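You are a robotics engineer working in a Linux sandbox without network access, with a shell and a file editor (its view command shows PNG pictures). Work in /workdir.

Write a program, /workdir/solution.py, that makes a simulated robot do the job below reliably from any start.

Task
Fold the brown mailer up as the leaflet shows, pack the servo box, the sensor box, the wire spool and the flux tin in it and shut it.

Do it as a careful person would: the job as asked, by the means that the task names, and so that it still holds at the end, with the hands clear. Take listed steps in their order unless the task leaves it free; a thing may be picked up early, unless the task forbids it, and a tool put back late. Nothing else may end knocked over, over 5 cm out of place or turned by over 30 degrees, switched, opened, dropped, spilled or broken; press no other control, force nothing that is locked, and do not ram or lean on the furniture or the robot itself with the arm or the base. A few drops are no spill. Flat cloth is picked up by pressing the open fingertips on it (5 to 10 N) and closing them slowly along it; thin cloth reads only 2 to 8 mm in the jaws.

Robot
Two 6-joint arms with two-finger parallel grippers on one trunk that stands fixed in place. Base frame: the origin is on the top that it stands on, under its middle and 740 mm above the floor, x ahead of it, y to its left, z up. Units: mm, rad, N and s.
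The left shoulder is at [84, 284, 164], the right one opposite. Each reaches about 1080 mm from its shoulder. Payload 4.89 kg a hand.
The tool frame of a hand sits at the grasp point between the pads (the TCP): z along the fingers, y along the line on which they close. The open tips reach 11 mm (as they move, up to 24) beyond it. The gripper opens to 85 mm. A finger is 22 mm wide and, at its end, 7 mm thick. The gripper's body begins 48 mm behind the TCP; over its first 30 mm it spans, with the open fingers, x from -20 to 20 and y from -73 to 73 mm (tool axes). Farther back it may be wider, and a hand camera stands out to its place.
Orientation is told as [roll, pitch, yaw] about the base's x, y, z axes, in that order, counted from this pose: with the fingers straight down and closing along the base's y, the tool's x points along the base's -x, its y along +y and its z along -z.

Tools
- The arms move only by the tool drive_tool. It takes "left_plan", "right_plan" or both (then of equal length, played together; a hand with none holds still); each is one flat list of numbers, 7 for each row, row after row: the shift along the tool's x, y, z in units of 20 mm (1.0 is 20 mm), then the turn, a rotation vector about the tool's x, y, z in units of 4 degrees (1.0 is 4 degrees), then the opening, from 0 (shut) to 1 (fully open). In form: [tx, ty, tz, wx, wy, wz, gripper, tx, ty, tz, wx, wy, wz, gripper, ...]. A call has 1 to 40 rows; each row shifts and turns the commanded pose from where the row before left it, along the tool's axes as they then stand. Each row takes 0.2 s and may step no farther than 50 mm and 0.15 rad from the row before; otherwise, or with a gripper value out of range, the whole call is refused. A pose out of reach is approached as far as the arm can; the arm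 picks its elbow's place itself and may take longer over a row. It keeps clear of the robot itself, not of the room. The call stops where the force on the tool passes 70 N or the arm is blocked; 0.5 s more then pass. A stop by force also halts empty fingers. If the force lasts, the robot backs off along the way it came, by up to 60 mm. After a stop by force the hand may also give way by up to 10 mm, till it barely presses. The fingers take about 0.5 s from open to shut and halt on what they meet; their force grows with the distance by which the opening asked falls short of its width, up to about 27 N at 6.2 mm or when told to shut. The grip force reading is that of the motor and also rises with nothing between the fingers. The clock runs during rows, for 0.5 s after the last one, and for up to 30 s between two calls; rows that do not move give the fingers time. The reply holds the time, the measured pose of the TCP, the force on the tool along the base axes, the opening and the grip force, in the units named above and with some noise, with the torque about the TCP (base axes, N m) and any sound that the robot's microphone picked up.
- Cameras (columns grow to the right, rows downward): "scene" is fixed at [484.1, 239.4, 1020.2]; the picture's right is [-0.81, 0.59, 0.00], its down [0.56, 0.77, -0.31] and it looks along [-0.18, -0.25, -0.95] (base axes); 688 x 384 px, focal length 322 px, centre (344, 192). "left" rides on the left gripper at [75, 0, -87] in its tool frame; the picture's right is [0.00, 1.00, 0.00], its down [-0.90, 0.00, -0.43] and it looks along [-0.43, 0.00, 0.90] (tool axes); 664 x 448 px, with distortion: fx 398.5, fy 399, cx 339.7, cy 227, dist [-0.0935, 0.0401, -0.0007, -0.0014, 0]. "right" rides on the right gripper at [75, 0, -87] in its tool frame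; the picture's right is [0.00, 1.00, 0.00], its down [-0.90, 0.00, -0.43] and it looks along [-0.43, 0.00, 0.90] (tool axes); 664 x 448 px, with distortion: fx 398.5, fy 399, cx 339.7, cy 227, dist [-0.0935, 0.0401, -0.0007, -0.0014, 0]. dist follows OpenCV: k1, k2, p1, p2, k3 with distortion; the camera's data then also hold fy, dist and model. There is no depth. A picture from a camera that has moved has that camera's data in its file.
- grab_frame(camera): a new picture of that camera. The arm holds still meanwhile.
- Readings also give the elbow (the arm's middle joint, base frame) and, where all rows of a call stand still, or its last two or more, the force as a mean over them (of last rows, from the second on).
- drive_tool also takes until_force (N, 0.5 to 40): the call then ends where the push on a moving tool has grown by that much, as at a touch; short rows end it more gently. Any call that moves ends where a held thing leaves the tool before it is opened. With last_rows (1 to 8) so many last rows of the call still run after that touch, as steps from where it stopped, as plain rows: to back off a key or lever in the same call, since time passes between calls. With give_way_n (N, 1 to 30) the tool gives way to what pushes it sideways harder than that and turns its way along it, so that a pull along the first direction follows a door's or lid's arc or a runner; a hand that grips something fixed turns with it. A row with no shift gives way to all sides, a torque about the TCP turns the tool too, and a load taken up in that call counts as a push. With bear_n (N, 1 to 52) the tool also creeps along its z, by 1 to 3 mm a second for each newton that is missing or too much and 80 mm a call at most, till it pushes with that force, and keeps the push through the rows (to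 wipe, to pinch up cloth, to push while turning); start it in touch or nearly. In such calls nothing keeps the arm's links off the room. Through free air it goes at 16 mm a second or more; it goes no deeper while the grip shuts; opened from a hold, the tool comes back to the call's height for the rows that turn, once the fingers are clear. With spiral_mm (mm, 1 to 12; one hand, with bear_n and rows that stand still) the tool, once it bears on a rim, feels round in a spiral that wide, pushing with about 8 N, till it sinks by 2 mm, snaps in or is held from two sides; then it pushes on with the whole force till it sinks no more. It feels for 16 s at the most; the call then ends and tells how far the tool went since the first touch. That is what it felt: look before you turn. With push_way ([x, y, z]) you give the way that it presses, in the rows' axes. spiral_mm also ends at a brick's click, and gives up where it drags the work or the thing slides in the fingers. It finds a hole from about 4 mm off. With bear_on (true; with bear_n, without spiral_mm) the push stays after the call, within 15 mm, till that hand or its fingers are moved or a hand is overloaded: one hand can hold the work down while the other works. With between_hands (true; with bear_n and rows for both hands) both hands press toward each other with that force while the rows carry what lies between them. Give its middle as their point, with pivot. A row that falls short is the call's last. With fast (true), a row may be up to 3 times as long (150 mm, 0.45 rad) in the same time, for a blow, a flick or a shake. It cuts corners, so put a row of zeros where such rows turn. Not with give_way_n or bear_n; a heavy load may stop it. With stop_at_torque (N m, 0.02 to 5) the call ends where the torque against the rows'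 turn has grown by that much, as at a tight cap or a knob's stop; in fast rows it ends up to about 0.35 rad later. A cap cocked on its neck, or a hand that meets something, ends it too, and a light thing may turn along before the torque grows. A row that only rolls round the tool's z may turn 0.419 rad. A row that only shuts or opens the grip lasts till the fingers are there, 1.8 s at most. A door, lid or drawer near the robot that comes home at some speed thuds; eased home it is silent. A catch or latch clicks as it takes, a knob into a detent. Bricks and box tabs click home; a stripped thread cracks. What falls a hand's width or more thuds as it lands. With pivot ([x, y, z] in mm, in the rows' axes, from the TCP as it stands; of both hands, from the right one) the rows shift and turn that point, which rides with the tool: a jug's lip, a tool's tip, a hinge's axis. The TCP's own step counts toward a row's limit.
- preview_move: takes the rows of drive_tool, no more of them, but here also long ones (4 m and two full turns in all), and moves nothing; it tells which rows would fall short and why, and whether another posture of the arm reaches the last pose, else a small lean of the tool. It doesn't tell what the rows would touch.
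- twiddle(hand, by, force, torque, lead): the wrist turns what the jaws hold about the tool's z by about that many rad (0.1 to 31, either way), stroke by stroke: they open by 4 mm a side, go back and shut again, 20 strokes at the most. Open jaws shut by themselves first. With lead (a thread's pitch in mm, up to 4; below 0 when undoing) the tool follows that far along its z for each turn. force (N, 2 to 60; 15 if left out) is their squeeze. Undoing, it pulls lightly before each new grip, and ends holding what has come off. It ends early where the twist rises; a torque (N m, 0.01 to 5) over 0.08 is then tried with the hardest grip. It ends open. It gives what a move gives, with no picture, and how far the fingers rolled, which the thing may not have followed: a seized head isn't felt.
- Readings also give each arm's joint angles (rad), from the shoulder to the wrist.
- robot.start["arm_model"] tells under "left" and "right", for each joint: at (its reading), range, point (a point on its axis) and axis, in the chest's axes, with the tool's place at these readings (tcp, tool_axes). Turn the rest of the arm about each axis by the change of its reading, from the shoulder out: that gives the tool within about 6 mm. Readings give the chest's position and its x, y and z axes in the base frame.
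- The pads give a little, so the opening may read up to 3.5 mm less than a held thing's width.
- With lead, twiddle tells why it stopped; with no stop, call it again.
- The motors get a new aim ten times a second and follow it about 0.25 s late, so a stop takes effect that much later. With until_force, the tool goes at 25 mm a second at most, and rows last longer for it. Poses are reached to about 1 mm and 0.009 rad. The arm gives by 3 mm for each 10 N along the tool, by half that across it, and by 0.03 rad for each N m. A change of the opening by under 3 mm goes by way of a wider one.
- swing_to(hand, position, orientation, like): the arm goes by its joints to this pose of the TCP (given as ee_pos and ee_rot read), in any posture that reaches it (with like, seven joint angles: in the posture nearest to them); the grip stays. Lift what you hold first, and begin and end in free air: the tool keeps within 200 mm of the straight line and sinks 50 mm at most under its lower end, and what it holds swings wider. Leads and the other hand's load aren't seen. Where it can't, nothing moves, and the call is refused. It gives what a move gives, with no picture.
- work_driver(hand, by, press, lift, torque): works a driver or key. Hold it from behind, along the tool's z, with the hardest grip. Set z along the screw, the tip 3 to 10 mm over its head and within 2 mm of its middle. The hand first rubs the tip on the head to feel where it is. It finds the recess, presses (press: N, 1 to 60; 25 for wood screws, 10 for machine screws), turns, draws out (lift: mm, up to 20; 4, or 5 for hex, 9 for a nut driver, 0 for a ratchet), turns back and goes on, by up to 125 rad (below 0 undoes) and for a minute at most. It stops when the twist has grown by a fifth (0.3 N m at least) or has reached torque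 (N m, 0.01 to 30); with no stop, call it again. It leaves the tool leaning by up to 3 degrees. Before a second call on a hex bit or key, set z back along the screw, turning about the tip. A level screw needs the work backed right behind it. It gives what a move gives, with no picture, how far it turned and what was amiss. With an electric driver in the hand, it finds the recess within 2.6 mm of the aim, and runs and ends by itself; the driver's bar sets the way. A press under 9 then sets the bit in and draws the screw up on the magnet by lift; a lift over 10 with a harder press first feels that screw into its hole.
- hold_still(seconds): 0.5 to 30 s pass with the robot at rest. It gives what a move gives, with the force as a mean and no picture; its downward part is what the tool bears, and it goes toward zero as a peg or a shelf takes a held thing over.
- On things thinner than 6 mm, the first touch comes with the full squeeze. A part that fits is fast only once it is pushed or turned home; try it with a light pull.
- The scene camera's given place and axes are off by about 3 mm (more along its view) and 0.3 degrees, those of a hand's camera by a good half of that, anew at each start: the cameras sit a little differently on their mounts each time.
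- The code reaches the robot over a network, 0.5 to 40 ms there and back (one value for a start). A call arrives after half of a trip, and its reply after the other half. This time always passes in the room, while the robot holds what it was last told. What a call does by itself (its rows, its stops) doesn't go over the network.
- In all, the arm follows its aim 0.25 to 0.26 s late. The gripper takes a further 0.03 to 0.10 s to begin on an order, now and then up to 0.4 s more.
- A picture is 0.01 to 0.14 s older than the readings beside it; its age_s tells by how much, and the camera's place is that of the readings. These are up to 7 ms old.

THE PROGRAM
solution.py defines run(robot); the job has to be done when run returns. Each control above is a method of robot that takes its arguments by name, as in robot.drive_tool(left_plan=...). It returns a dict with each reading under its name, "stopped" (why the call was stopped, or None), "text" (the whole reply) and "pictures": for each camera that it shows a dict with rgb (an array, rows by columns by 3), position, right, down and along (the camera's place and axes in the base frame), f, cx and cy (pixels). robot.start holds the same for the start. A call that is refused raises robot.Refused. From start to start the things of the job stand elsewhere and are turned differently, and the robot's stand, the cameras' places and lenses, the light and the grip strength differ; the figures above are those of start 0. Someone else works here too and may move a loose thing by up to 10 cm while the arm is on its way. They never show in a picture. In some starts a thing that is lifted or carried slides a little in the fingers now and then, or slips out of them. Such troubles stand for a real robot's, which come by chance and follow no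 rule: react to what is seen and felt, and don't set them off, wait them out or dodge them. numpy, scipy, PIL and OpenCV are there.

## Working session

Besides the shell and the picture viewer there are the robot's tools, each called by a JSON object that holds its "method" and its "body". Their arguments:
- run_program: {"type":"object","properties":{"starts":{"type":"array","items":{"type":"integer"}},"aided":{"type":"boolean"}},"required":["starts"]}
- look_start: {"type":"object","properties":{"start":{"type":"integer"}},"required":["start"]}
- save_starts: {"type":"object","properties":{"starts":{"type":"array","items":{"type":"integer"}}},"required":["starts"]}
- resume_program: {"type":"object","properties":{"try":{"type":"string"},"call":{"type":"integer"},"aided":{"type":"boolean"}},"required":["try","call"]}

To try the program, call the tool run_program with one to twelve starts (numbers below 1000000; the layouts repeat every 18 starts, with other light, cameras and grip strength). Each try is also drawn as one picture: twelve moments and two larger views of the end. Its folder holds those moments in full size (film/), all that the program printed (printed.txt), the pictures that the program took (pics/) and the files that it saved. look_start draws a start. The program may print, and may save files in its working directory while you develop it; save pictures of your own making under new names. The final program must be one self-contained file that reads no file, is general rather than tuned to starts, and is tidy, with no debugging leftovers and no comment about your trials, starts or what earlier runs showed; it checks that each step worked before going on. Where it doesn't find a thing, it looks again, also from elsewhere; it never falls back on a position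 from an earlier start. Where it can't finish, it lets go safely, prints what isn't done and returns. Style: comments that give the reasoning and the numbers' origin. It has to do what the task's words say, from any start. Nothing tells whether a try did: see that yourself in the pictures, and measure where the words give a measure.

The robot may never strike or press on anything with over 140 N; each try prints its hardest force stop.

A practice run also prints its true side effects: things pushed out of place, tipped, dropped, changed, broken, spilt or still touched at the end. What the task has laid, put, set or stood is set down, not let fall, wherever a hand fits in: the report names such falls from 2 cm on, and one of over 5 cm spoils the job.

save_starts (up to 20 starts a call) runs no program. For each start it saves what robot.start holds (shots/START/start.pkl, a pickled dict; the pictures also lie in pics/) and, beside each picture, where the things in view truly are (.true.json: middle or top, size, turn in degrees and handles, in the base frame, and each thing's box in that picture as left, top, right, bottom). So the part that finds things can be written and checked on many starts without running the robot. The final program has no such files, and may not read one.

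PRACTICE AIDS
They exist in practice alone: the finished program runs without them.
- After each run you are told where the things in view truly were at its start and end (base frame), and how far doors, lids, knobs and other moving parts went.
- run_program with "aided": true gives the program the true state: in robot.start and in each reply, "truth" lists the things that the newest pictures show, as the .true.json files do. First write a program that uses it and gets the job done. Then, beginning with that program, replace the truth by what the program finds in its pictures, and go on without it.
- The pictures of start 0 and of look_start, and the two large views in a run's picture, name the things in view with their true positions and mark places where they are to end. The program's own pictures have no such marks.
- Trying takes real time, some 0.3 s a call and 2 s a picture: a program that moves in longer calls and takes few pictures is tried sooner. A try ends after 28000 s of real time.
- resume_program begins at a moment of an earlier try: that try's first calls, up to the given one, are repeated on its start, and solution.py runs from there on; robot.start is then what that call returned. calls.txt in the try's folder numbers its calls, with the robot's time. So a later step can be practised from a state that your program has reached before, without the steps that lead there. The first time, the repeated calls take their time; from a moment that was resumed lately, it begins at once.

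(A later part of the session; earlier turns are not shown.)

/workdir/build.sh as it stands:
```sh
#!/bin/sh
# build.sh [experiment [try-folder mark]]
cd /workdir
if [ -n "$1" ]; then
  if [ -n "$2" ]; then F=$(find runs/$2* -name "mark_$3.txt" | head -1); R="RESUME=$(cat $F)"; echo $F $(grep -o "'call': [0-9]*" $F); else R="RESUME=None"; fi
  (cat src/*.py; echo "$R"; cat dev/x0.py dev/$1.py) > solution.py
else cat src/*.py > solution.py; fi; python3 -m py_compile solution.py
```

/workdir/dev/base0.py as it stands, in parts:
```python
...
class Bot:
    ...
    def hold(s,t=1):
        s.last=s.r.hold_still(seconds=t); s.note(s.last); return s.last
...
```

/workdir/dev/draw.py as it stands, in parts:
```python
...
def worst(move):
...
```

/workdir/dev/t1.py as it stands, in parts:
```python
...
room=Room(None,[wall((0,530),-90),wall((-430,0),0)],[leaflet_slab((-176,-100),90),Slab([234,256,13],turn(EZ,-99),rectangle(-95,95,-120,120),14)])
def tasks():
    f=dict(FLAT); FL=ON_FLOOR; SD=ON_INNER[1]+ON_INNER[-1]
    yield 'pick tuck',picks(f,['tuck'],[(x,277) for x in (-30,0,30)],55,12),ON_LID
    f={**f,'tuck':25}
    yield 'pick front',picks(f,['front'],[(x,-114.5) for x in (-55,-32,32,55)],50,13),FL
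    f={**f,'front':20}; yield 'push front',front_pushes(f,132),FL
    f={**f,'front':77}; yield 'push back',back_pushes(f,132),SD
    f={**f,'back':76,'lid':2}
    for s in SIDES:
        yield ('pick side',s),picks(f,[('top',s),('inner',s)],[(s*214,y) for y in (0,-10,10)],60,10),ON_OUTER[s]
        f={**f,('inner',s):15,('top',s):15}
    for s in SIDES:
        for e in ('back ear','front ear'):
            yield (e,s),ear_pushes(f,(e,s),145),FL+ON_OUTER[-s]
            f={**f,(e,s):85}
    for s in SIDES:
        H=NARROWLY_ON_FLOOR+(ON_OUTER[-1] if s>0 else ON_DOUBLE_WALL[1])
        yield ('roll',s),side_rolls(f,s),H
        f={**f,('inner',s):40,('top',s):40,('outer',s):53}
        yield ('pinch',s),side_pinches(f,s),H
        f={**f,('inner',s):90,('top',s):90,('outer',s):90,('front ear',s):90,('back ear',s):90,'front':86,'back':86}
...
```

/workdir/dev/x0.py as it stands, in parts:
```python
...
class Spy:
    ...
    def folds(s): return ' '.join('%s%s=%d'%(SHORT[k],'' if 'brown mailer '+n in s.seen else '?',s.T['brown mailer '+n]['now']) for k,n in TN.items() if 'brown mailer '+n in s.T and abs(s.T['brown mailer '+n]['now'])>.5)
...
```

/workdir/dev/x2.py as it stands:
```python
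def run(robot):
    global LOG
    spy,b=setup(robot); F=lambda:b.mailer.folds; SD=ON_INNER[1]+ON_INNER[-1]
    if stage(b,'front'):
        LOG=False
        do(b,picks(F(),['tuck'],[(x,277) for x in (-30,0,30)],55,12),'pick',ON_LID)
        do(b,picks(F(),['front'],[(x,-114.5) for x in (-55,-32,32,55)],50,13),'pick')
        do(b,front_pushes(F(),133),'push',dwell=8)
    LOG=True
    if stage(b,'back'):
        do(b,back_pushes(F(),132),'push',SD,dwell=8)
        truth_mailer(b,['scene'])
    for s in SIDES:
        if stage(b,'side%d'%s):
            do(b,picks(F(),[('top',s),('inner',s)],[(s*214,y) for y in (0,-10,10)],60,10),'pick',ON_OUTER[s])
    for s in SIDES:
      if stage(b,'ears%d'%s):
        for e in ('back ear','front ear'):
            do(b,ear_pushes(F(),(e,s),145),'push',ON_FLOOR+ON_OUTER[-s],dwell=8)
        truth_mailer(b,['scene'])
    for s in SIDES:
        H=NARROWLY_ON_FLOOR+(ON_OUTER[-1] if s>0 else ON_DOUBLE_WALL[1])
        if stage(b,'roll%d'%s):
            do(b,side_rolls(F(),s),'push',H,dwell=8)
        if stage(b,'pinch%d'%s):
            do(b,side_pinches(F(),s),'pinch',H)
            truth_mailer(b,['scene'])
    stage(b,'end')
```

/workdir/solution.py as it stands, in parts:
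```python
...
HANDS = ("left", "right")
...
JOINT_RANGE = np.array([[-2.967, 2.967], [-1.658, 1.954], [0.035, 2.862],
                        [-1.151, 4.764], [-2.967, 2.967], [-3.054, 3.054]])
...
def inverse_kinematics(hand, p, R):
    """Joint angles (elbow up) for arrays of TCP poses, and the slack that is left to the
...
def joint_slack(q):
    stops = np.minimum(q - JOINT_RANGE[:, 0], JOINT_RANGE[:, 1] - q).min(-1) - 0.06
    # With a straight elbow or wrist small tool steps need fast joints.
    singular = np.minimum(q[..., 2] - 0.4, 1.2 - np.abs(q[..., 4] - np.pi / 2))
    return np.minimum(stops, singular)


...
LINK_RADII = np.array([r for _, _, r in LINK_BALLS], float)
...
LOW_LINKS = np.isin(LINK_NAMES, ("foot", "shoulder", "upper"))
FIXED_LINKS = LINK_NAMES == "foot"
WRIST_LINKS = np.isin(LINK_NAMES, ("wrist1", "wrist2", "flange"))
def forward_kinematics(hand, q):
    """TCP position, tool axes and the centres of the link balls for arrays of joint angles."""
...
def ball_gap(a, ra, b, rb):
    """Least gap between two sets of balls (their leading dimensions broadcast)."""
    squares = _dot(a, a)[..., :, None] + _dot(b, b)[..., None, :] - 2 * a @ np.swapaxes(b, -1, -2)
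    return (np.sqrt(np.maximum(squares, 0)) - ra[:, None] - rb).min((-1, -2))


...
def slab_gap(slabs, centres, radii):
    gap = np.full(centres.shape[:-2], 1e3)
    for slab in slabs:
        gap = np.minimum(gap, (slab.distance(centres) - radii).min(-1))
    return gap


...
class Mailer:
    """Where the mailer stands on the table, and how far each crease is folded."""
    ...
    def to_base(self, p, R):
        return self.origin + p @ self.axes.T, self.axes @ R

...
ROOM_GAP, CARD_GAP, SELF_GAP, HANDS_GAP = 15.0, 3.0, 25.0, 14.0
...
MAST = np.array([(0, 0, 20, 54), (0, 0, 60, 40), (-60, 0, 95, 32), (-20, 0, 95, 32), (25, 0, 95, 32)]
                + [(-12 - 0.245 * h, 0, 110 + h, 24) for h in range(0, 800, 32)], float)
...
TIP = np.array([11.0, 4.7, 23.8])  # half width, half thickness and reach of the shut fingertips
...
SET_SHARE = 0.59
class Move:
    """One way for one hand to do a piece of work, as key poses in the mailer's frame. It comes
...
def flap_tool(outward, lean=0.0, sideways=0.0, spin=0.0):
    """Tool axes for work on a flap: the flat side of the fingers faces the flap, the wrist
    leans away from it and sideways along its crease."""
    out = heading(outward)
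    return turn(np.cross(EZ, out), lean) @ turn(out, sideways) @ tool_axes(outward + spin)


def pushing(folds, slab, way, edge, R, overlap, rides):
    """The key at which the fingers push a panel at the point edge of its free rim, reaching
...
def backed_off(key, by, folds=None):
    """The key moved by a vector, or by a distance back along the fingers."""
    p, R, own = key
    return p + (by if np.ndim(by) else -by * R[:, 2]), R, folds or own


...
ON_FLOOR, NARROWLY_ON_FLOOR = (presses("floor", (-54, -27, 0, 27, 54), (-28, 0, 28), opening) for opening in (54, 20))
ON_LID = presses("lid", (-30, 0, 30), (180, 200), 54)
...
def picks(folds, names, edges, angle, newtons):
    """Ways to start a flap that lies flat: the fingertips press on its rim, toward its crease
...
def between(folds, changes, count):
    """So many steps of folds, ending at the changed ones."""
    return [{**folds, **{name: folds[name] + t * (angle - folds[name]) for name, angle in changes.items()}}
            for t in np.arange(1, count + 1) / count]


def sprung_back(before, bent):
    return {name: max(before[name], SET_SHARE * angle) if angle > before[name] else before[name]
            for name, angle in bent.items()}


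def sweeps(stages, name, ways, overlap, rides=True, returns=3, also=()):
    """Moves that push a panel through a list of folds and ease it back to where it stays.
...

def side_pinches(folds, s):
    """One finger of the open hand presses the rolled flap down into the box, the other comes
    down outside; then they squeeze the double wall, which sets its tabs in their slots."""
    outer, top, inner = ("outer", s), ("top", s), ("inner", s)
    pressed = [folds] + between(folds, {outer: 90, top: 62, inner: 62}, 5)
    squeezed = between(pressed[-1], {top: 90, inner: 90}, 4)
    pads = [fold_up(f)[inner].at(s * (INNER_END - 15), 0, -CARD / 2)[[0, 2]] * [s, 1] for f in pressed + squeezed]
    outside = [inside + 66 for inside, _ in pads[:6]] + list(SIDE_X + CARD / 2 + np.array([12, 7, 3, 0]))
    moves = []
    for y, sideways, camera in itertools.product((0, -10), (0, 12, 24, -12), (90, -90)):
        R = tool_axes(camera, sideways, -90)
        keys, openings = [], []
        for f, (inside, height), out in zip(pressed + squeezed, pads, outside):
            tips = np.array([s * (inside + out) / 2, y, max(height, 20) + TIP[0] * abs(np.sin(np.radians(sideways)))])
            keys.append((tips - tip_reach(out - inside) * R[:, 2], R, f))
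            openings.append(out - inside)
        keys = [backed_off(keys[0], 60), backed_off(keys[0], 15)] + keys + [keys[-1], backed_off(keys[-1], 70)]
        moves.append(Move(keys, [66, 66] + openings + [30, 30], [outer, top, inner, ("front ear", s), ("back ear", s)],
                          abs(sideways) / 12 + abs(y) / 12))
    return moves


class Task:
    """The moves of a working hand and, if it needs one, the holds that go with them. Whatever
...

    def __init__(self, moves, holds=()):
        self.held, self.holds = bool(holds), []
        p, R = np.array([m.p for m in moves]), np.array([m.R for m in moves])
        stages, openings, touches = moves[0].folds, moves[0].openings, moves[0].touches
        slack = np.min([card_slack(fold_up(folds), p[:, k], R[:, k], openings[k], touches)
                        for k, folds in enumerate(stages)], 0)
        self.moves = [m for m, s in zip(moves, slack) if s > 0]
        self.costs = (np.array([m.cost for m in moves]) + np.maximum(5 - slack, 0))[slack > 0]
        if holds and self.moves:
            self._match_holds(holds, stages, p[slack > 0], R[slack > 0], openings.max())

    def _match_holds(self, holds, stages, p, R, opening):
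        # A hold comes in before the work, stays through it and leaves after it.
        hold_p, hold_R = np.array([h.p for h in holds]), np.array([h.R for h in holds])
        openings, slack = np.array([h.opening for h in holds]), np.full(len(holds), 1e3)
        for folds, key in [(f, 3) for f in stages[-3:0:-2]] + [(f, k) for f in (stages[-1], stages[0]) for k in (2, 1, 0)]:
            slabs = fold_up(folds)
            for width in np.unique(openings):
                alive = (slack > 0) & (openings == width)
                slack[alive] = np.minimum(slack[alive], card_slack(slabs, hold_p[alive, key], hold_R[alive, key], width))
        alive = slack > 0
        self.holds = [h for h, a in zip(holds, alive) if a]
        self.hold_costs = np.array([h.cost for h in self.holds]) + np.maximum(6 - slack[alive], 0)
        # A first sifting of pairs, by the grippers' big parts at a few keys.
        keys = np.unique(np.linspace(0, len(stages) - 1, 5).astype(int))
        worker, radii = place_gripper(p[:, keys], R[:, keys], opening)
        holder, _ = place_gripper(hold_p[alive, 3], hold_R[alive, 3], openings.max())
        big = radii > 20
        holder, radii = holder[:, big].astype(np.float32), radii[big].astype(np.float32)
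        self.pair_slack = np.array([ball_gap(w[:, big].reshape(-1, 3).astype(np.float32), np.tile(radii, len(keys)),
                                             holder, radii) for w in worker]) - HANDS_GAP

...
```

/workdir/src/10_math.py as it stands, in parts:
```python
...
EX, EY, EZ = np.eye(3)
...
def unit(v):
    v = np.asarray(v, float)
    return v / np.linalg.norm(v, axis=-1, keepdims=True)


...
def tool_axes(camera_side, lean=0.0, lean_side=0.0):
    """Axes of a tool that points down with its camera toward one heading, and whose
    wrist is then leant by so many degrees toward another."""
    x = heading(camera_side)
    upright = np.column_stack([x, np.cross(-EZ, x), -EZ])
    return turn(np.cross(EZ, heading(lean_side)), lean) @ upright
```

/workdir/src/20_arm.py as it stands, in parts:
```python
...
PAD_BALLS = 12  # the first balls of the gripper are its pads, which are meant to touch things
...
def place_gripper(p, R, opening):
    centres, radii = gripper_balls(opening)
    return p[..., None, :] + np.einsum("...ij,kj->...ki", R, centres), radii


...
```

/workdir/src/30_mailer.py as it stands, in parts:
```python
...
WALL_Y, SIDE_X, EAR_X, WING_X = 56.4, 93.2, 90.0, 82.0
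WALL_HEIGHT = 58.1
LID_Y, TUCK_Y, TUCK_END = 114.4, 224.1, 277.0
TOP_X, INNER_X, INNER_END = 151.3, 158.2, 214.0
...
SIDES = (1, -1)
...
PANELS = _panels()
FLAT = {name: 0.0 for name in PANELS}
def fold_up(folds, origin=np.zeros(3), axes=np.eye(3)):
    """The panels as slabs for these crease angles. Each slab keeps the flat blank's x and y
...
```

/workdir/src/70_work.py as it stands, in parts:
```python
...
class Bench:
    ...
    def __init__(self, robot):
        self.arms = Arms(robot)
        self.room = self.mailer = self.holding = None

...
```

{"method": "run_program", "body": {"starts": [2], "aided": true}}

```text
start 2: the program ran to its end; ended at 112 s after 61 calls; force stops 0; side effects: mailer is still touched; picture: runs/024_start2/film.png
truly, at the start (base frame, mm): brown mailer middle [323.0, -148.0, 2.0], turned 96.0 degrees; servo box middle [182.0, 310.0, 17.0], turned -95.0 degrees; brown mailer inside top [319.0, -149.0, 3.0], turned 96.0 degrees; sensor box middle [282.0, 203.0, 17.0], turned -105.0 degrees; wire spool middle [168.0, 221.0, 17.0], turned -99.0 degrees; flux tin middle [296.0, 292.0, 17.0], turned -79.0 degrees; packing board middle [234.0, 256.0, 4.0], turned -99.0 degrees; brown mailer right front ear middle [395.0, -26.0, 2.0], turned to -0.0 degrees (shut 90.0, open 0.0); brown mailer front wall middle [408.0, -140.0, 2.0], turned to -0.0 degrees (shut 90.0, open 0.0); brown mailer left front ear middle [418.0, -254.0, 2.0], turned to -0.0 degrees (shut 90.0, open 0.0); brown mailer right outer wall middle [311.0, -26.0, 2.0], turned to -0.0 degrees (shut 90.0, open 0.0); brown mailer right wall top middle [308.0, 6.0, 2.0], turned to 0.0 degrees (shut 90.0, open 0.0); brown mailer right inner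 wall middle [305.0, 38.0, 2.0], turned to 0.0 degrees (shut 90.0, open 0.0); brown mailer left outer wall middle [335.0, -270.0, 2.0], turned to -0.0 degrees (shut 90.0, open 0.0); brown mailer left wall top middle [338.0, -302.0, 2.0], turned to 0.0 degrees (shut 90.0, open 0.0); brown mailer right back ear middle [228.0, -42.0, 2.0], turned to 0.0 degrees (shut 90.0, open 0.0)
truly, at the end (base frame, mm): brown mailer middle [321.0, -150.0, 2.0], turned 95.0 degrees; servo box middle [182.0, 310.0, 17.0], turned -95.0 degrees; brown mailer inside top [317.0, -150.0, 3.0], turned 95.0 degrees; sensor box middle [282.0, 203.0, 17.0], turned -105.0 degrees; wire spool middle [168.0, 221.0, 17.0], turned -99.0 degrees; flux tin middle [296.0, 292.0, 17.0], turned -79.0 degrees; brown mailer front wall middle [378.0, -145.0, 30.0], turned to 87.7 degrees (shut 90.0, open 0.0); brown mailer right outer wall middle [310.0, -28.0, 2.0], turned to 0.1 degrees (shut 90.0, open 0.0); brown mailer left front ear middle [394.0, -258.0, 29.0], turned to -13.5 degrees (shut 90.0, open 0.0); brown mailer right back ear middle [227.0, -43.0, 2.0], turned to 0.1 degrees (shut 90.0, open 0.0); brown mailer back wall middle [235.0, -157.0, 2.0], turned to 0.1 degrees (shut 90.0, open 0.0); brown mailer right wall top middle [308.0, 4.0, 2.0], turned to -0.0 degrees (shut 90.0, open 0.0); brown mailer right front ear middle [374.0, -31.0, 29.0], turned to -13.5 degrees (shut 90.0, open 0.0); brown mailer right inner wall middle [305.0, 36.0, 2.0], turned to -0.0 degrees (shut 90.0, open 0.0); brown mailer left outer wall middle [331.0, -272.0, 2.0], turned to 0.4 degrees (shut 90.0, open 0.0); brown mailer right lid wing middle [142.0, -62.0, 2.0], turned to 0.0 degrees (shut 90.0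, open 0.0)
truly, parts that move: brown mailer right front ear turns from 90 (shut) to 0 (open) degrees: -0 at the start, -28.4 to -0 on the way, -13.5 at the end; brown mailer front wall turns from 90 (shut) to 0 (open) degrees: -0 at the start, -0 to 147.1 on the way, 87.7 at the end; brown mailer left front ear turns from 90 (shut) to 0 (open) degrees: -0 at the start, -28.4 to -0 on the way, -13.5 at the end; brown mailer right outer wall turns from 90 (shut) to 0 (open) degrees: -0 at the start, -0 to 0.1 on the way, 0.1 at the end; brown mailer right wall top turns from 90 (shut) to 0 (open) degrees: 0 at the start, 0 to 0 on the way, -0 at the end; brown mailer right inner wall turns from 90 (shut) to 0 (open) degrees: 0 at the start, 0 to 0 on the way, -0 at the end; brown mailer left outer wall turns from 90 (shut) to 0 (open) degrees: -0 at the start, -0 to 0.4 on the way, 0.4 at the end; brown mailer left wall top turns from 90 (shut) to 0 (open) degrees: 0 at the start, -0.1 to 0 on the way, -0.1 at the end
8.0, 2.0] 96.0 
task 40 40 772 0.2s 0.9s (np.float64(0.0), 'left', array([  55. , -105.9,   68.8]), array([   0.,    0., -100.]), (array([-27.,   0.,  23.]), array([   0.,    0., -100.])))
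truth [323.0, -148.0, 2.0] 96.0 
truth [323.0, -148.0, 2.0] 96.0 front=24
== STAGE over 22
[ -50.  -123.7   34. ] [-0.   0.3 -1. ] [56.6 32.5 25.2]
130 #43 r t77 [-50.2 -44.3  59. ] F [-0.3 -3.5  1.1] w0.0 front=127 H [ 2.9  3.8 29.3] [-0.9  1.1] 96.0   
136 #44 r t78 [-50.4 -40.   56.5] F [-0.5 -2.2  3. ] w0.0 front=134 H [ 3.5  4.8 28.5] [-0.9  1.1] 96.0   
140 #45 r t79 [-49.8 -37.8  55.4] F [-1.7 -6.1  2.4] w0.0 front=136 fe+=-3 fe-=-3 H [ 4.   3.8 28.4] [-0.9  1.1] 96.0   
143 #46 r t80 [-49.8 -37.   54.5] F [ 1.7 -3.7  5.2] w0.0 front=137 fe+=-6 fe-=-6 H [ 3.6  4.5 29. ] [-0.9  1.1] 96.0   
146 #47 r t82 [-49.9 -35.7  53.2] F [ 1.9 -5.6  5.9] w0.0 front=140 fe+=-11 fe-=-11 H [ 4.3  3.5 29.2] [-0.9  1.1] 96.0   
149 #48 r t83 [-49.8 -34.2  51.6] F [ 1.6 -7.2  6.6] w0.0 front=142 fe+=-16 fe-=-16 H [ 3.4  3.8 27.9] [-0.9  1.1] 96.0   
152 #49 r t84 [-50.2 -32.8  50. ] F [ 0.6 -8.5  7.6] w0.0 front=145 fe+=-23 fe-=-23 H [ 4.   3.1 29.8] [-0.9  1.1] 96.0   
155 #50 r t85 [-49.8 -30.   49.3] F [-0.8 -8.3  8. ] w0.0 front=147 fe+=-27 fe-=-27 H [ 3.9  3.1 28.5] [-1.8  2.2] 95.0   
 #51 r t96 [-50.  -29.6  49.3] F [-1.1 -7.7  7.6] w0.0 front=147 fe+=-28 fe-=-28 H [ 2.7  4.1 27.3] [-1.8  2.2] 95.0   
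140 #52 r t97 [-49.  -37.2  54. ] F [ 0.4 -0.7  2.1] w0.0 front=136 fe+=-13 fe-=-13 H [ 2.7  2.8 27.7] [-1.8  2.2] 95.0   
125 #53 r t99 [-50.1 -48.1  59.9] F [ 0.5 -0.9  1.1] w0.0 front=121 fe+=-13 fe-=-13 H [ 3.   2.2 28.4] [-1.8  2.2] 95.0   
110 #54 r t100 [-50.7 -58.6  66.1] F [ 0.2 -1.1  0.2] w0.0 front=105 fe+=-13 fe-=-13 H [ 3.7  2.8 28.8] [-1.8  2.2] 95.0   
100 #55 r t102 [-50.1 -66.6  68. ] F [ 0.3 -0.7  0. ] w0.0 front=95 fe+=-13 fe-=-13 H [ 3.3  4.4 28. ] [-1.8  2.2] 95.0   
92 #56 r t103 [-50.9 -72.   67.9] F [ 0.1 -0.2 -0.1] w0.0 front=89 fe+=-13 fe-=-13 H [ 2.7  2.9 28.5] [-1.8  2.2] 95.0   
86 #57 r t104 [-51.6 -76.5  67.4] F [0.1 0.  0.3] w0.0 front=87 fe+=-13 fe-=-13 H [ 2.6  3.1 28.2] [-1.8  2.2] 95.0   
80 #58 r t105 [-51.8 -81.8  66.6] F [-0.  0. -0.] w0.0 front=87 fe+=-13 fe-=-13 H [ 3.7  2.4 28.2] [-1.8  2.2] 95.0   
70 #59 r t106 [-50.9 -90.1  64.5] F [ 0.2 -0.2 -0.2] w0.0 front=87 fe+=-13 fe-=-13 H [ 3.4  3.4 27.9] [-1.8  2.2] 95.0   
 #61 r t112 [-50.9 -90.1  64.5] F [-0.1 -0.1 -0. ] w0.0 front=87 fe+=-13 fe-=-13 H [ 3.3  2.5 28.8] [-1.8  2.2] 95.0
```

```bash
cd /workdir; sed -n 48,64p runs/023_start2/printed.txt | cut -c1-210 | sed 's/lid?*=[0-9]* tuck?*=25//; s/t+=3.*H/H/'
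```

```text
== STAGE ears1 127
task 104 11 391 0.7s 0.3s (np.float64(-1.2), 'left', array([138.6,  73.1,  40.2]), array([-57.4,   0. , -81.9]), (array([-27.,   0.,  23.]), array([   0.,    0., -100.])))
truth [322.0, -152.0, 2.0] 96.0 front=77 back=75  t+=3 i+=21 i-?=24
 #136 l t292 [139.2  89.4  40.8] F [0.1 0.1 0. ] w0.0 front=77 back=75  H [-2.1  4.2 32.3] [0. 0.] 96.0   
 #137 l t297 [77.5 27.9 39.9] F [ 0.3 -1.4  0.3] w0.0 front=77 back=73  be+=145 H [-2.   3.2 32.2] [-0.1 -1. ] 96.0   
 #138 l t305 [77.6 27.9 39.8] F [ 0.4 -0.4  0.5] w0.0 front=77 back=73  be+=145 H [-2.9  3.7 31.9] [-0.1 -1. ] 96.0   
 #139 l t308 [132.8  20.1  40.7] F [-0.   0.6 -1. ] w0.0 front=77 back=73  be+=86 H [-2.2  3.1 31.2] [-0.1 -1. ] 96.0   
 #140 l t309 [175.8  18.3  96.4] F [ 0.1 -1.   0.5] w0.0 front=77 back=73  be+=86 H [-3.4  3.5 32.4] [-0.1 -1. ] 96.0   
truth [323.0, -152.0, 2.0] 96.0 front=77 back=73  be+=86 t+=3 i+=21 i-?=24
task 104 48 459 1.0s 0.4s (np.float64(1.3), 'left', array([145.8, -72.7,  35.3]), array([-57.4,   0. , -81.9]), (array([-27.,   0.,  23.]), array([   0.,    0., -100.])))
truth [323.0, -152.0, 2.0] 96.0 front=77 back=73  be+=86 t+=3 i+=21 i-?=24
 #143 l t313 [146.  -87.4  35.7] F [ 0.2 -0.5 -0.2] w0.0 front=77 back=73  be+=86 H [-1.5  4.1 32.2] [0. 0.] 96.0   
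 #144 l t318 [ 70.1 -27.9  45.4] F [1.1 1.  0.4] w0.0 front=72 back=73  fe+=144 be+=86 H [-2.6  3.7 32.3] [0. 0.] 96.0   
 #145 l t327 [ 70.2 -28.   45.5] F [0.4 0.4 0.2] w0.0 front=72 back=73  fe+=144 be+=86 H [-2.1  3.8 30.4] [0. 0.] 96.0   
 #146 l t329 [132.9 -29.1  39.5] F [-0.8 -0.2  0.4] w0.0 front=71 back=73  fe+=85 be+=86 H [-1.6  3.3 31.8] [0. 0.] 96.0   
 #147 l t330 [173.5 -29.5  95.2] F [-0.3 -0.7 -0.1] w0.0 front=71 back=73  fe+=85 be+=86 H [-2.   2.8 31.1] [0. 0.] 96.0   
truth [323.0, -152.0, 2.0] 96.0 front=71 back=73  fe+=85 be+=86 t+=3 i+=21 i-?=24
```

```bash
cd /workdir; python3 - <<'E'
s=open('src/60_moves.py').read()
old=s[s.index('def sprung_back('):s.index('def side_pinches(')]
new='''def sweeps(stages, peak, ways, touches, rides=True, heights=None):
    """Moves that push a flap through a list of stages, each (folds, the panel pushed, how far
    from the flap's rim), and pause at the peak one. Each way is (a point of the rim, the
    tool's axes at the start and at the peak, a cost)."""
    slabs = [fold_up(folds)[name] for folds, name, _ in stages]
    way = PANELS[stages[0][1]][2]
    first_push, last_push = slabs[0].axes[:, 2], slabs[-1].axes[:, 2]
    turned = np.arccos(np.clip([slab.axes[:, 2] @ first_push for slab in slabs], -1, 1))
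    moves = []
    for edge, first, last, cost in ways:
        twist = Rotation.from_matrix(last @ first.T).as_rotvec()
        tools = Rotation.from_rotvec(np.minimum(turned / 1.8, 1)[:, None] * twist).as_matrix() @ first
        keys = [pushing(folds, slab, way, edge, R, overlap, rides) for (folds, _, overlap), slab, R in zip(stages, slabs, tools)]
        if heights is not None:
            keys = [(p * [1, 1, 0] + EZ * (h + TIP @ np.abs(R[2])), R, folds) for (p, R, folds), h in zip(keys, heights)]
        near = backed_off(keys[0], -16 * unit(first_push * [1, 1, 0] if first_push[2] > 0 else first_push))
        free = backed_off(keys[-1], -16 * last_push)
        moves.append(Move([backed_off(near, 60), near] + keys + [free, backed_off(free, 70)], touches=touches,
                          cost=cost, peak=peak + 2))
    return moves


def stages_of(name, overlap, folds, changes, count, last_overlap=None):
    overlaps = np.linspace(overlap, overlap if last_overlap is None else last_overlap, count + 1)[1:]
    return [(f, name, o) for f, o in zip(between(folds, changes, count), overlaps)]


# A wall stays upright only after it was bent to 150 degrees. From 135 on its ears meet the side
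# flaps and have to bend backward, which takes 11 N; the arm gives by 3 degrees' worth under that.
WALL_OVERBEND, EARS_FOULED = 153.0, -30.0


def overbent(folds, wall):
    return {**folds, wall: WALL_OVERBEND, **{(wall + " ear", s): EARS_FOULED for s in SIDES}}


def sprung_back(folds, before):
    return {name: SET_SHARE * angle if angle != before[name] else angle for name, angle in folds.items()}


def front_pushes(folds):
    """At the end the fingertips slide toward the crease, so that they press nearly straight down."""
    over, peak = {**folds, "front": 130}, overbent(folds, "front")
    there = [(folds, "front", 11)] + stages_of("front", 11, folds, over, 8) + stages_of("front", 11, over, peak, 3, 19)
    back = stages_of("front", 19, peak, sprung_back(peak, folds), 4, 11)
    ways = [((x, -WALL_Y - WALL_HEIGHT), *[flap_tool(-90, lean, sideways, spin)] * 2, abs(sideways) / 12 + abs(lean - 15) / 20)
            for x, lean, sideways, spin in itertools.product((-50, -30, 30, 50), (0, 15, 30), (0, 20, -20), (0, 180))]
    return sweeps(there + back, len(there) - 1, ways, ["front"])


def back_pushes(folds):
    """The back wall is raised by the lid and the tuck flap on it: a push on the far end of such
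    a chain bends the crease with the longest lever, and the others only give a little. For the
    overbend the fingertips slide down to the wall itself."""
    loaded = {**folds, "back": folds["back"] + 12, "lid": folds["lid"] + 9, "tuck": folds["tuck"] + 4}
    over, slid, peak = {**loaded, "back": 116}, {**folds, "back": 128}, overbent(folds, "back")
    slide = [({**over, "back": 120}, "lid", 56), ({**slid, "back": 124, "lid": 5}, "lid", 110), (slid, "back", 170)]
    there = ([(folds, "tuck", 15), (loaded, "tuck", 15)] + stages_of("tuck", 15, loaded, over, 10) + slide
             + stages_of("back", 170, slid, peak, 3, 180))
    eased = {**over, "lid": folds["lid"] + 4, "tuck": folds["tuck"] + 2}
    back = (stages_of("back", 180, peak, slid, 2, 170) + slide[1::-1] + [(eased, "tuck", 15)]
            + stages_of("tuck", 15, eased, sprung_back(peak, folds), 3))
    ways = [((x, TUCK_END), flap_tool(90, 25, sideways, spin), flap_tool(90, lean, sideways, spin),
             abs(sideways) / 12 + abs(x) / 40)
            for x, lean, sideways, spin in itertools.product((0, -35, 35), (0, 25), (0, 20, -20), (0, 180))]
    return sweeps(there + back, len(there) - 1, ways, ["tuck", "lid", "back"])


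def ear_pushes(folds, name, angle=150):
    """An ear is pushed low down and with sinking fingertips, or it would pull its wall over backward."""
    s, toward, peak = name[1], np.sign(PANELS[name][1][1]), {**folds, name: angle}
    stages = ([(folds, name, 13)] + stages_of(name, 13, folds, peak, 10)
              + stages_of(name, 13, peak, sprung_back(peak, folds), 3))
    ways = [((s * 141.5, toward * 74), *[tool_axes(side, lean, (0 if s > 0 else 180) + aside)] * 2, lean / 30 + abs(aside) / 40)
            for lean, aside, side in itertools.product((0, 18, 35, 46, 56), (0, 25, -25), range(0, 360, 45))
            if lean or not aside]
    return sweeps(stages, 10, ways, [name], rides=False, heights=[20] * 7 + list(np.linspace(18, 7, 7)))


def side_rolls(folds, s):
    """The side flap comes up about its innermost crease till it meets the ears, and then rolls over."""
    outer, top, inner = ("outer", s), ("top", s), ("inner", s)
    loaded = {**folds, outer: folds[outer] + 12, top: folds[top] + 6, inner: folds[inner] + 6}
    upright = {**loaded, outer: 90}
    rolled = {**upright, top: 50, inner: 86}
    there = ([(folds, inner, 14), (loaded, inner, 14)] + stages_of(inner, 14, loaded, upright, 6)
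             + stages_of(inner, 14, upright, rolled, 6))
    outward = 0 if s > 0 else 180
    ways = [((s * INNER_END, y), flap_tool(outward, 30, s * sideways, spin), flap_tool(outward, lean, s * sideways, spin),
             abs(sideways) / 12 + abs(y) / 12)
            for y, lean, sideways, spin in itertools.product((0, -12), (0, 15), (0, 12, 24, -12), (0, 180))]
    return sweeps(there + stages_of(inner, 14, rolled, sprung_back(rolled, folds), 5), len(there) - 1, ways, [inner, top])


'''
s=s.replace(old,new); open('src/60_moves.py','w').write(s)
for fn in ('dev/t1.py','dev/x2.py'):
    s=open(fn).read()
    s=s.replace('front_pushes(f,132)','front_pushes(f)').replace('back_pushes(f,132)','back_pushes(f)').replace('front_pushes(F(),133)','front_pushes(F())').replace('back_pushes(F(),132)','back_pushes(F())').replace('(e,s),145)','(e,s))')
    s=s.replace("'front':77}","'front':88,('front ear',1):-14,('front ear',-1):-14}").replace("'back':76,'lid':2}","'back':88,'lid':1,('back ear',1):-14,('back ear',-1):-14}").replace("(e,s):85","(e,s):88").replace('dwell=8','dwell=10')
    open(fn,'w').write(s)
E
./build.sh x2; python3 dev/t1.py
```

```text
pick tuck 30 30 276 ['-2.4r', None, '-4.1r', None, None, '-1.8r', '-1.4l'] 1.3s
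pick front 40 40 772 ['0.0l', '0.0l', '0.0l', '0.0r', '0.0r', '0.0l', '0.0l'] 3.7s
push front 72 72 145 ['-0.8l', '-0.8l', '-0.8l', '-0.8l', '-0.8r', '-0.8l', '-0.8r'] 3.7s
push back 36 27 40 ['-3.3r', None, None, None, None, '-2.4r', '-3.0r'] 2.6s
('pick side', 1) 30 27 119 ['-2.4l', None, '-4.3r', '-2.4l', '-2.4l', None, '-2.4r'] 0.6s
('pick side', -1) 30 27 119 ['-4.2r', '-5.6r', '-2.4r', '-6.0r', None, '-2.4r', None] 0.6s
('back ear', 1) 104 0 0 [None, None, None, None, None, None, None] 0.2s
('front ear', 1) 104 3 174 ['-2.9l', '-2.9l', None, '-3.6l', '-2.9l', None, None] 1.3s
('back ear', -1) 104 0 0 [None, None, None, None, None, None, None] 0.2s
('front ear', -1) 104 3 170 ['-2.9r', None, '-6.1r', None, None, '-2.9l', None] 1.6s
('roll', 1) 32 16 166 ['-2.0l', None, None, '-3.5l', '-2.0l', None, None] 1.9s
('pinch', 1) 16 5 177 ['-2.2l', '-2.2l', None, '-5.9l', '-2.2l', '-2.2l', '-2.2r'] 1.7s
('roll', -1) 32 16 18 ['-1.4r', '-1.4r', '-1.4r', None, None, '-1.4l', None] 1.1s
('pinch', -1) 16 7 33 ['-5.7r', '-5.0r', '-5.7r', '-4.1r', '-5.2r', '-5.4l', '-7.7l'] 1.2s
```

```bash
cd /workdir; cat > dev/t2.py <<'E'
import sys; sys.path[:0]=['/workdir','/workdir/dev']
from t1 import *
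from draw import *
want=eval(sys.argv[1])
for n,mv,on in tasks():
    if n==want:
        W=[(worst(m),m) for m in mv]; W.sort(key=lambda x:-x[0][0][1])
        for w,m in W[:int(sys.argv[2])]: print((m.R[2][:,2]*100).round(),(m.R[2][:,0]*100).round(),w, 'low',round(min(float((place_gripper(p,R,0)[0][PAD_BALLS:,2]-place_gripper(p,R,0)[1][PAD_BALLS:]).min()) for p,R in zip(m.p,m.R)),1))
        break
E
python3 dev/t2.py "('back ear',1)" 10; python3 dev/t2.py "('front ear',1)" 14
```

```text
[-52.  24. -82.] [ 55. -64. -54.] [(1, -0.7, ('wing', 1), 17), (4, 9.9, ('wing', 1), 29), (15, 10.1, ('inner', 1), 31)] low 35.7
[-52.  24. -82.] [ 65.  73. -20.] [(5, -1.4, ('wing', 1), 18), (6, -1.1, ('wing', 1), 18), (4, 3.6, ('wing', 1), 16)] low 28.4
[-52.  24. -82.] [-65. -73.  20.] [(5, -1.4, ('wing', 1), 19), (6, -1.1, ('wing', 1), 19), (4, 3.6, ('wing', 1), 17)] low 28.4
[-75.  35. -56.] [-33.  53.  78.] [(15, -1.9, ('inner', 1), 29), (16, -0.6, ('inner', 1), 29), (12, 6.3, ('wing', 1), 31)] low 25.3
[-65.  30. -69.] [-45.  59.  68.] [(12, -2.8, ('wing', 1), 31), (11, 3.6, ('wing', 1), 31), (13, 4.1, ('wing', 1), 31)] low 30.9
[-75.  35. -56.] [-64. -17.  75.] [(13, -3.3, ('front ear', 1), 18), (14, -2.2, ('front ear', 1), 18), (11, -2.0, ('front ear', 1), 18)] low 24.3
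[-72.   0. -69.] [-69.   0.  72.] [(12, -3.7, ('wing', 1), 25), (11, -0.3, ('wing', 1), 17), (3, 3.2, ('wing', 1), 31)] low 33.9
[-83.   0. -56.] [-56.   0.  83.] [(14, -3.8, ('inner', 1), 29), (15, -1.9, ('inner', 1), 29), (12, 1.4, ('back ear', 1), 13)] low 26.7
[-65.  30. -69.] [ 61.  75. -25.] [(16, -5.2, ('inner', 1), 19), (15, 2.8, ('inner', 1), 19), (1, 5.0, ('inner', 1), 19)] low 21.7
[-65.  30. -69.] [-61. -75.  25.] [(16, -5.2, ('inner', 1), 18), (15, 2.8, ('inner', 1), 18), (1, 5.0, ('inner', 1), 18)] low 21.7
[-57.   0. -82.] [ 58.  71. -41.] [(14, 6.3, ('back ear', 1), 6), (9, 7.4, ('back ear', 1), 6), (12, 7.5, ('front ear', 1), 13)] low 32.1
[-57.   0. -82.] [-58. -71.  41.] [(14, 6.3, ('back ear', 1), 5), (9, 7.4, ('back ear', 1), 5), (12, 7.5, ('front ear', 1), 12)] low 32.1
[-57.   0. -82.] [  -0. -100.    0.] [(16, 4.9, ('inner', 1), 18), (14, 5.0, ('back ear', 1), 0), (15, 5.9, ('front ear', 1), 13)] low 25.9
[-72.   0. -69.] [-49. -71.  51.] [(16, 2.7, ('inner', 1), 18), (14, 6.0, ('back ear', 1), 5), (13, 6.4, ('back ear', 1), 13)] low 26.4
[-31.   0. -95.] [ 67.  71. -22.] [(12, 2.5, ('front ear', 1), 13), (2, 5.5, ('front ear', 1), 12), (3, 5.5, ('front ear', 1), 12)] low 38.2
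[-31.   0. -95.] [-67. -71.  22.] [(12, 2.5, ('front ear', 1), 12), (2, 5.5, ('front ear', 1), 13), (3, 5.5, ('front ear', 1), 13)] low 38.2
[-28. -13. -95.] [-67. -69.  29.] [(14, 2.0, ('back ear', 1), 13), (2, 3.1, ('front ear', 1), 13), (3, 4.1, ('front ear', 1), 13)] low 40.1
[-72.   0. -69.] [ 49.  71. -51.] [(14, 1.3, ('inner', 1), 31), (16, 2.7, ('inner', 1), 19), (15, 5.2, ('inner', 1), 31)] low 26.4
[-72.   0. -69.] [ 49. -71. -51.] [(12, 0.2, ('front ear', 1), 13), (16, 2.7, ('inner', 1), 18), (11, 5.4, ('front ear', 1), 13)] low 26.4
[-72.   0. -69.] [-69.   0.  72.] [(12, -0.8, ('front ear', 1), 12), (13, 6.2, ('back ear', 1), 13), (11, 7.0, ('back ear', 1), 13)] low 33.9
[-28. -13. -95.] [ 67.  69. -29.] [(12, -0.9, ('wing', 1), 31), (14, 2.0, ('back ear', 1), 12), (2, 3.1, ('front ear', 1), 12)] low 40.1
[-52. -24. -82.] [ 55.  64. -54.] [(15, -1.0, ('wing', 1), 18), (9, -0.7, ('wing', 1), 18), (8, -0.4, ('wing', 1), 18)] low 35.7
[-52. -24. -82.] [-55. -64.  54.] [(15, -1.0, ('wing', 1), 19), (9, -0.7, ('wing', 1), 19), (8, -0.4, ('wing', 1), 19)] low 35.7
[-72.   0. -69.] [-49.  71.  51.] [(11, -1.0, ('wing', 1), 31), (13, -1.0, ('wing', 1), 31), (12, 0.2, ('front ear', 1), 12)] low 26.4
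```

```bash
cd /workdir; python3 - <<'E'
s=open('src/60_moves.py').read()
old=s[s.index('    ways = [((s * 141.5, toward * 74)'):s.index('def side_rolls(')]
new='''    out, inward = (0 if s > 0 else 180), -s * toward
    ways = [((s * 141.5, toward * 74), tool_axes(side, lean, out + inward * aside), tool_axes(side, last_lean, out + inward * last_aside),
             (lean + last_lean) / 60 + abs(last_aside - aside) / 100)
            for (lean, aside), (last_lean, last_aside), side in itertools.product(
                ((0, 0), (20, 0), (38, -15), (46, 0)), ((0, 0), (25, 0), (25, 45), (38, 15), (38, 40)), range(0, 360, 45))]
    return sweeps(stages, 10, ways, [name], rides=False, heights=[20] * 7 + list(np.linspace(18, 8, 7)))


'''
s=s.replace(old,new); open('src/60_moves.py','w').write(s)
E
./build.sh x2; python3 dev/t2.py "('back ear',1)" 12; python3 dev/t1.py | grep ear
```

```text
[-72.   0. -69.] [ 49. -71. -51.] [(12, 6.0, ('wing', 1), 18), (5, 8.0, ('wing', 1), 29), (15, 8.4, ('back ear', 1), 13)] low 39.4
[-72.   0. -69.] [  -0. -100.    0.] [(3, 5.9, ('wing', 1), 19), (15, 6.6, ('back ear', 1), 13), (4, 7.3, ('wing', 1), 19)] low 30.8
[-72.   0. -69.] [ 49. -71. -51.] [(12, 4.8, ('front ear', 1), 31), (16, 6.9, ('inner', 1), 31), (13, 9.5, ('front ear', 1), 31)] low 34.2
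[-72.   0. -69.] [ 49.  71. -51.] [(6, 3.8, ('wing', 1), 18), (5, 7.7, ('wing', 1), 16), (16, 8.1, ('inner', 1), 19)] low 25.7
[-72.   0. -69.] [-49. -71.  51.] [(6, 3.8, ('wing', 1), 19), (5, 7.7, ('wing', 1), 17), (16, 8.1, ('inner', 1), 18)] low 25.7
[-72.   0. -69.] [ 49. -71. -51.] [(12, 3.3, ('wing', 1), 29), (15, 9.1, ('inner', 1), 31), (11, 9.6, ('wing', 1), 29)] low 34.0
[-59. -16. -79.] [ 60. -73. -31.] [(2, 1.1, ('wing', 1), 19), (1, 3.0, ('wing', 1), 19), (12, 3.3, ('wing', 1), 29)] low 34.0
[-59. -16. -79.] [ 60. -73. -31.] [(2, 1.1, ('wing', 1), 19), (1, 3.0, ('wing', 1), 19), (12, 4.8, ('front ear', 1), 31)] low 34.4
[-72.   0. -69.] [  -0. -100.    0.] [(4, 0.1, ('wing', 1), 19), (15, 0.9, ('back ear', 1), 13), (3, 2.7, ('wing', 1), 19)] low 31.6
[-72.   0. -69.] [-49.  71.  51.] [(6, -1.5, ('wing', 1), 31), (5, 1.5, ('wing', 1), 31), (12, 8.5, 'lid', 31)] low 37.5
[-59. -16. -79.] [ 60. -73. -31.] [(5, -1.8, ('wing', 1), 29), (6, -0.2, ('wing', 1), 29), (2, 1.1, ('wing', 1), 19)] low 41.3
[-72.   0. -69.] [ 49.  71. -51.] [(12, -2.7, 'lid', 18), (7, -2.6, ('wing', 1), 18), (8, -1.3, ('wing', 1), 18)] low 29.3
('back ear', 1) 160 6 182 [None, None, None, '-6.9l', '-3.6r', None, None] 1.7s
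('front ear', 1) 160 12 174 ['-3.1l', '-3.1l', None, '-3.9l', '-3.1l', '-5.6r', None] 2.2s
('back ear', -1) 160 6 178 [None, None, '-7.2r', None, None, '-3.6l', '-5.2l'] 1.7s
('front ear', -1) 160 12 170 ['-3.1r', '-5.1r', '-5.2l', None, '-7.9r', '-3.1l', None] 2.5s
```

```bash
cd /workdir; cat > dev/why.py <<'E'
import sys; sys.path[:0]=['/workdir','/workdir/dev']
from solution import *
def why(room,hand,p,R,opening):
    q,reach=inverse_kinematics(hand,p,R); p,R,links=forward_kinematics(hand,q); grip,gr=place_gripper(p,R,opening)
    balls,radii=np.concatenate([grip,links],-2),np.r_[gr,LINK_RADII]; none=np.zeros(len(gr),bool)
    moving,low,far=~np.r_[none,FIXED_LINKS],np.r_[none,LOW_LINKS],np.r_[~none,WRIST_LINKS]; mb,mr=balls[...,moving,:],radii[moving]
    js=np.minimum(q-JOINT_RANGE[:,0],JOINT_RANGE[:,1]-q).min(0)
    d=dict(wall=slab_gap(room.walls,mb,mr)-ROOM_GAP,thing=slab_gap(room.things,mb,mr)-ROOM_GAP/2,table=(mb[...,2]-mr)[...,PAD_BALLS:].min(-1)-CARD_GAP,
      mast=ball_gap(mb,mr,MAST[:,:3],MAST[:,3])-ROOM_GAP,self=ball_gap(balls[...,far,:],radii[far],balls[...,low,:],radii[low])-SELF_GAP,joint=100*joint_slack(q),reach=100*reach,jump=100*(2-np.abs(np.diff(q,axis=0)).max(1)))
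    return ' '.join('%s=%d@%d'%(k,v.min(),v.argmin())+('(q%d)'%(js.argmin()+1) if k=='joint' else '') for k,v in d.items() if v.min()<8)
if __name__=='__main__':
    from t1 import *
    want=eval(sys.argv[1]); m=Mailer(*eval(sys.argv[2]))
    for n,mv,on in tasks():
        if n==want:
            T=Task(mv,on)
            for i,x in enumerate(T.moves): print((x.R[2][:,2]*100).round(),(x.R[2][:,0]*100).round(),(x.R[-3][:,2]*100).round(),(T.pair_slack[i]>0).sum(),[why(room,h,*m.to_base(x.p,x.R),x.opening) for h in HANDS])
            break
E
python3 dev/why.py "('back ear',1)" "(323,-148,96)"; python3 dev/why.py "('back ear',-1)" "(323,-148,96)"
```

```text
[-72.   0. -69.] [ 49. -71. -51.] [-30.  30. -91.] 174 ['self=-12@0 joint=0@0(q3) reach=0@0', 'joint=-11@6(q6) reach=-11@6 jump=-420@6']
[-72.   0. -69.] [ 49. -71. -51.] [-60.  16. -79.] 182 ['self=-12@0 joint=0@0(q3) reach=0@0', 'joint=-8@12(q6) reach=-8@12']
[-72.   0. -69.] [ 49.  71. -51.] [-47.  39. -79.] 175 ['self=-19@0 joint=-1@0(q3) reach=-1@0', '']
[-72.   0. -69.] [-49. -71.  51.] [-47.  39. -79.] 166 ['self=-19@0 joint=-14@3(q6) reach=-14@3 jump=-422@3', '']
[-72.   0. -69.] [  -0. -100.    0.] [-47.  39. -79.] 180 ['self=-15@0 joint=0@0(q3) reach=0@0', '']
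[-72.   0. -69.] [ 49. -71. -51.] [-47.  39. -79.] 179 ['self=-12@0 joint=0@0(q3) reach=0@0', 'joint=-13@7(q6) reach=-13@7 jump=-421@7']
[ 72.  -0. -69.] [-49. -71. -51.] [ 30.  30. -91.] 170 ['joint=-40@0(q3) reach=-40@0', 'self=-56@1 joint=-12@4(q6) reach=-12@4 jump=-413@4']
[ 72.  -0. -69.] [-49. -71. -51.] [ 60.  16. -79.] 178 ['joint=-40@0(q3) reach=-40@0', 'self=-56@1 joint=-13@6(q6) reach=-13@6 jump=-419@5']
[ 72.  -0. -69.] [-49.  71. -51.] [ 47.  39. -79.] 171 ['joint=-40@0(q3) reach=-40@0', 'self=-72@0 joint=0@1(q3) reach=0@1']
[ 72.  -0. -69.] [-49. -71. -51.] [ 47.  39. -79.] 175 ['joint=-40@0(q3) reach=-40@0', 'self=-56@1 joint=-9@5(q6) reach=-9@5 jump=-416@4']
[ 72.  -0. -69.] [  -0. -100.   -0.] [ 47.  39. -79.] 176 ['joint=-40@0(q3) reach=-40@0', 'self=-46@0 joint=0@1(q3) reach=0@1']
[ 72.  -0. -69.] [ 49. -71.  51.] [ 47.  39. -79.] 164 ['joint=-40@0(q3) reach=-40@0', 'self=-72@0 joint=0@1(q3) reach=0@1']
```

```bash
cd /workdir; python3 - <<'E'
s=open('src/60_moves.py').read()
old=s[s.index('def back_pushes('):s.index('def ear_pushes(')]
new='''LID_STOPPED = 100.0  # how steep the lid stands while it leans on the holding hand


def back_pushes(folds):
    """The back wall is raised by the lid and the tuck flap on it: a push on the far end of such
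    a chain bends the crease with the longest lever, and the others only give a little. Then the
    fingertips slide down and overbend the wall itself. The holding hand stops the lid meanwhile,
    so that it is bent backward and stays out of the way from then on."""
    loaded = {**folds, "back": folds["back"] + 12, "lid": folds["lid"] + 9, "tuck": folds["tuck"] + 4}
    up, slid = {**loaded, "back": 92}, {**folds, "back": LID_STOPPED, "lid": 0}
    peak = {**overbent(folds, "back"), "lid": LID_STOPPED - WALL_OVERBEND}
    rest = sprung_back(peak, folds)
    eased = {**rest, "back": 122}
    there = ([(folds, "tuck", 15), (loaded, "tuck", 15)] + stages_of("tuck", 15, loaded, up, 8)
             + [({**up, "back": 94}, "lid", 58), ({**slid, "back": 97, "lid": 5}, "lid", 110), (slid, "back", 174)]
             + stages_of("back", 174, slid, {**slid, "back": 130, "lid": LID_STOPPED - 130}, 3)
             + stages_of("back", 174, {**slid, "back": 130, "lid": LID_STOPPED - 130}, peak, 3, 184))
    back = (stages_of("back", 184, peak, eased, 3, 174) + [({**eased, "back": 118}, "lid", 130)]
            + stages_of("lid", 70, {**eased, "back": 118}, rest, 3))
    ways = [((x, TUCK_END), flap_tool(90, lean, sideways, spin), flap_tool(90, last_lean, sideways, spin),
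             abs(sideways) / 12 + abs(x) / 40)
            for x, (lean, last_lean), sideways, spin in itertools.product(
                (0, -35, 35), ((12, 12), (25, 12), (25, 25)), (0, 20, -20), (0, 180))]
    return sweeps(there + back, len(there) - 1, ways, ["tuck", "lid", "back"])


def lid_stops(folds):
    """The holds on the floor that the lid or its tuck flap just meets at that steepness."""
    slabs = fold_up({**folds, "back": WALL_OVERBEND, "lid": LID_STOPPED - WALL_OVERBEND})
    return [hold for hold in ON_FLOOR
            if -16 < slab_gap([slabs["lid"], slabs["tuck"]], *place_gripper(hold.p[3], hold.R[3], hold.opening)) < -2]


'''
s=s.replace(old,new)
s=s.replace('''    def __init__(self, moves, holds=()):
        self.held, self.holds = bool(holds), []''','''    def __init__(self, moves, holds=(), leaning=()):
        self.held, self.holds, self.leaning = bool(holds), [], leaning''')
s=s.replace('''            slabs = fold_up(folds)
            for width''','''            slabs = {name: slab for name, slab in fold_up(folds).items() if key < 3 or name not in self.leaning}
            for width''')
s=s.replace('''        free = backed_off(keys[-1], -16 * last_push)
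        moves.append(Move([backed_off(near, 60), near] + keys + [free, backed_off(free, 70)]''','''        free = backed_off(keys[-1], -leave * last_push)
        moves.append(Move([backed_off(near, 60), near] + keys + [free, backed_off(free, 70)]''').replace("rides=True, heights=None):","rides=True, heights=None, leave=16):")
s=s.replace('ways, ["tuck", "lid", "back"])','ways, ["tuck", "lid", "back"], leave=50)')
old=s[s.index('    out, inward = (0 if s > 0 else 180), -s * toward'):s.index('def side_rolls(')]
new='''    out, inward = (0 if s > 0 else 180), -s * toward
    leans = [(lean, aside) * 2 for lean, aside in ((0, 0), (15, 0), (28, 0), (40, 0), (20, 50), (20, -50))]
    leans += [(lean, 0, 25, 45) for lean in (0, 20, 35)]
    ways = [((s * 141.5, toward * 74), tool_axes(side, lean, out + inward * aside), tool_axes(side, last_lean, out + inward * last_aside),
             (lean + last_lean) / 60) for (lean, aside, last_lean, last_aside), side in itertools.product(leans, range(0, 360, 30))]
    return sweeps(stages, 10, ways, [name], rides=False, heights=[20] * 7 + list(np.linspace(18, 8, 7)))


'''
s=s.replace(old,new)
open('src/60_moves.py','w').write(s)
s=open('dev/t1.py').read()
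old=s[s.index('def tasks'):s.index("    for s in SIDES:\n        yield ('pick side'")]
new='''def tasks():
    f=dict(FLAT); FL=ON_FLOOR
    yield 'pick tuck',picks(f,['tuck'],[(x,277) for x in (-30,0,30)],55,12),ON_LID
    f={**f,'tuck':25}; yield 'push back',back_pushes(f),lid_stops(f)
    f={**f,'back':88,'lid':-30,('back ear',1):-14,('back ear',-1):-14}
    yield 'pick front',picks(f,['front'],[(x,-114.5) for x in (-55,-32,32,55)],50,13),FL
    f={**f,'front':20}; yield 'push front',front_pushes(f),FL
    f={**f,'front':88,('front ear',1):-14,('front ear',-1):-14}
'''
s=s.replace(old,new).replace("T=Task(mv,on)","T=Task(mv,on,('lid','tuck') if n=='push back' else ())"); open('dev/t1.py','w').write(s)
E
./build.sh x2; python3 dev/t2.py "'push back'" 4; python3 dev/t1.py
```

```text
[ -0. -42. -91.] [  0.  91. -42.] [(23, 8.7, 'lid', 29), (24, 10.7, 'tuck', 29), (26, 11.0, 'tuck', 12)] low 33.2
[ -0. -42. -91.] [  0.  91. -42.] [(23, 8.7, 'lid', 29), (24, 10.7, 'tuck', 29), (26, 11.0, 'tuck', 12)] low 33.2
[ -0. -42. -91.] [  0.  91. -42.] [(23, 8.7, 'lid', 29), (24, 10.7, 'tuck', 29), (26, 11.0, 'tuck', 12)] low 33.2
[-34. -40. -85.] [  0.  91. -42.] [(23, 6.5, 'lid', 29), (24, 6.5, 'tuck', 29), (26, 7.3, 'tuck', 13)] low 26.0
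pick tuck 30 30 276 ['-2.4r', None, '-4.1r', None, None, '-1.8r', '-1.4l'] 1.7s
push back 54 9 35 [None, None, None, None, None, '-3.7r', '-2.0l'] 1.4s
pick front 40 40 317 ['0.0l', '0.0l', '0.0l', '0.0r', '0.0r', '0.0l', '0.0r'] 2.0s
push front 72 72 10 ['-2.8r', '-2.8l', '-2.8r', '-2.8l', '-3.0l', '-2.8l', '-5.5r'] 3.3s
('pick side', 1) 30 30 202 ['-2.4l', None, '-4.3r', '-2.4l', '-2.4l', None, '-2.4r'] 0.7s
('pick side', -1) 30 30 202 ['-4.2r', '-5.6r', '-2.4r', '-4.4r', None, '-2.4r', None] 0.9s
('back ear', 1) 108 9 327 ['-2.6l', None, None, '-2.9l', '-2.6l', None, '-9.4r'] 2.5s
('front ear', 1) 108 13 312 ['-3.9l', '-4.4l', None, '-3.9l', '-3.9l', '-4.5l', None] 2.9s
('back ear', -1) 108 9 257 [None, None, '-4.3r', None, None, '-2.6l', '-2.6l'] 2.3s
('front ear', -1) 108 13 242 ['-3.9r', '-4.5r', '-4.2r', None, '-7.3r', '-3.9l', None] 3.1s
('roll', 1) 32 32 234 ['-0.9l', None, None, '-1.1l', '0.0l', None, '-2.3r'] 3.5s
('pinch', 1) 16 13 274 ['-1.8l', '-1.8l', '-3.2l', '-3.3l', '-1.8l', '-1.8r', '-1.8r'] 2.5s
('roll', -1) 32 32 54 ['0.0r', '-1.0r', '0.0r', None, None, '0.0l', None] 2.0s
('pinch', -1) 16 13 102 ['-2.6r', '-2.6r', '-2.6r', '-2.6r', '-2.6l', '-2.6l', '-2.6l'] 1.7s
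```

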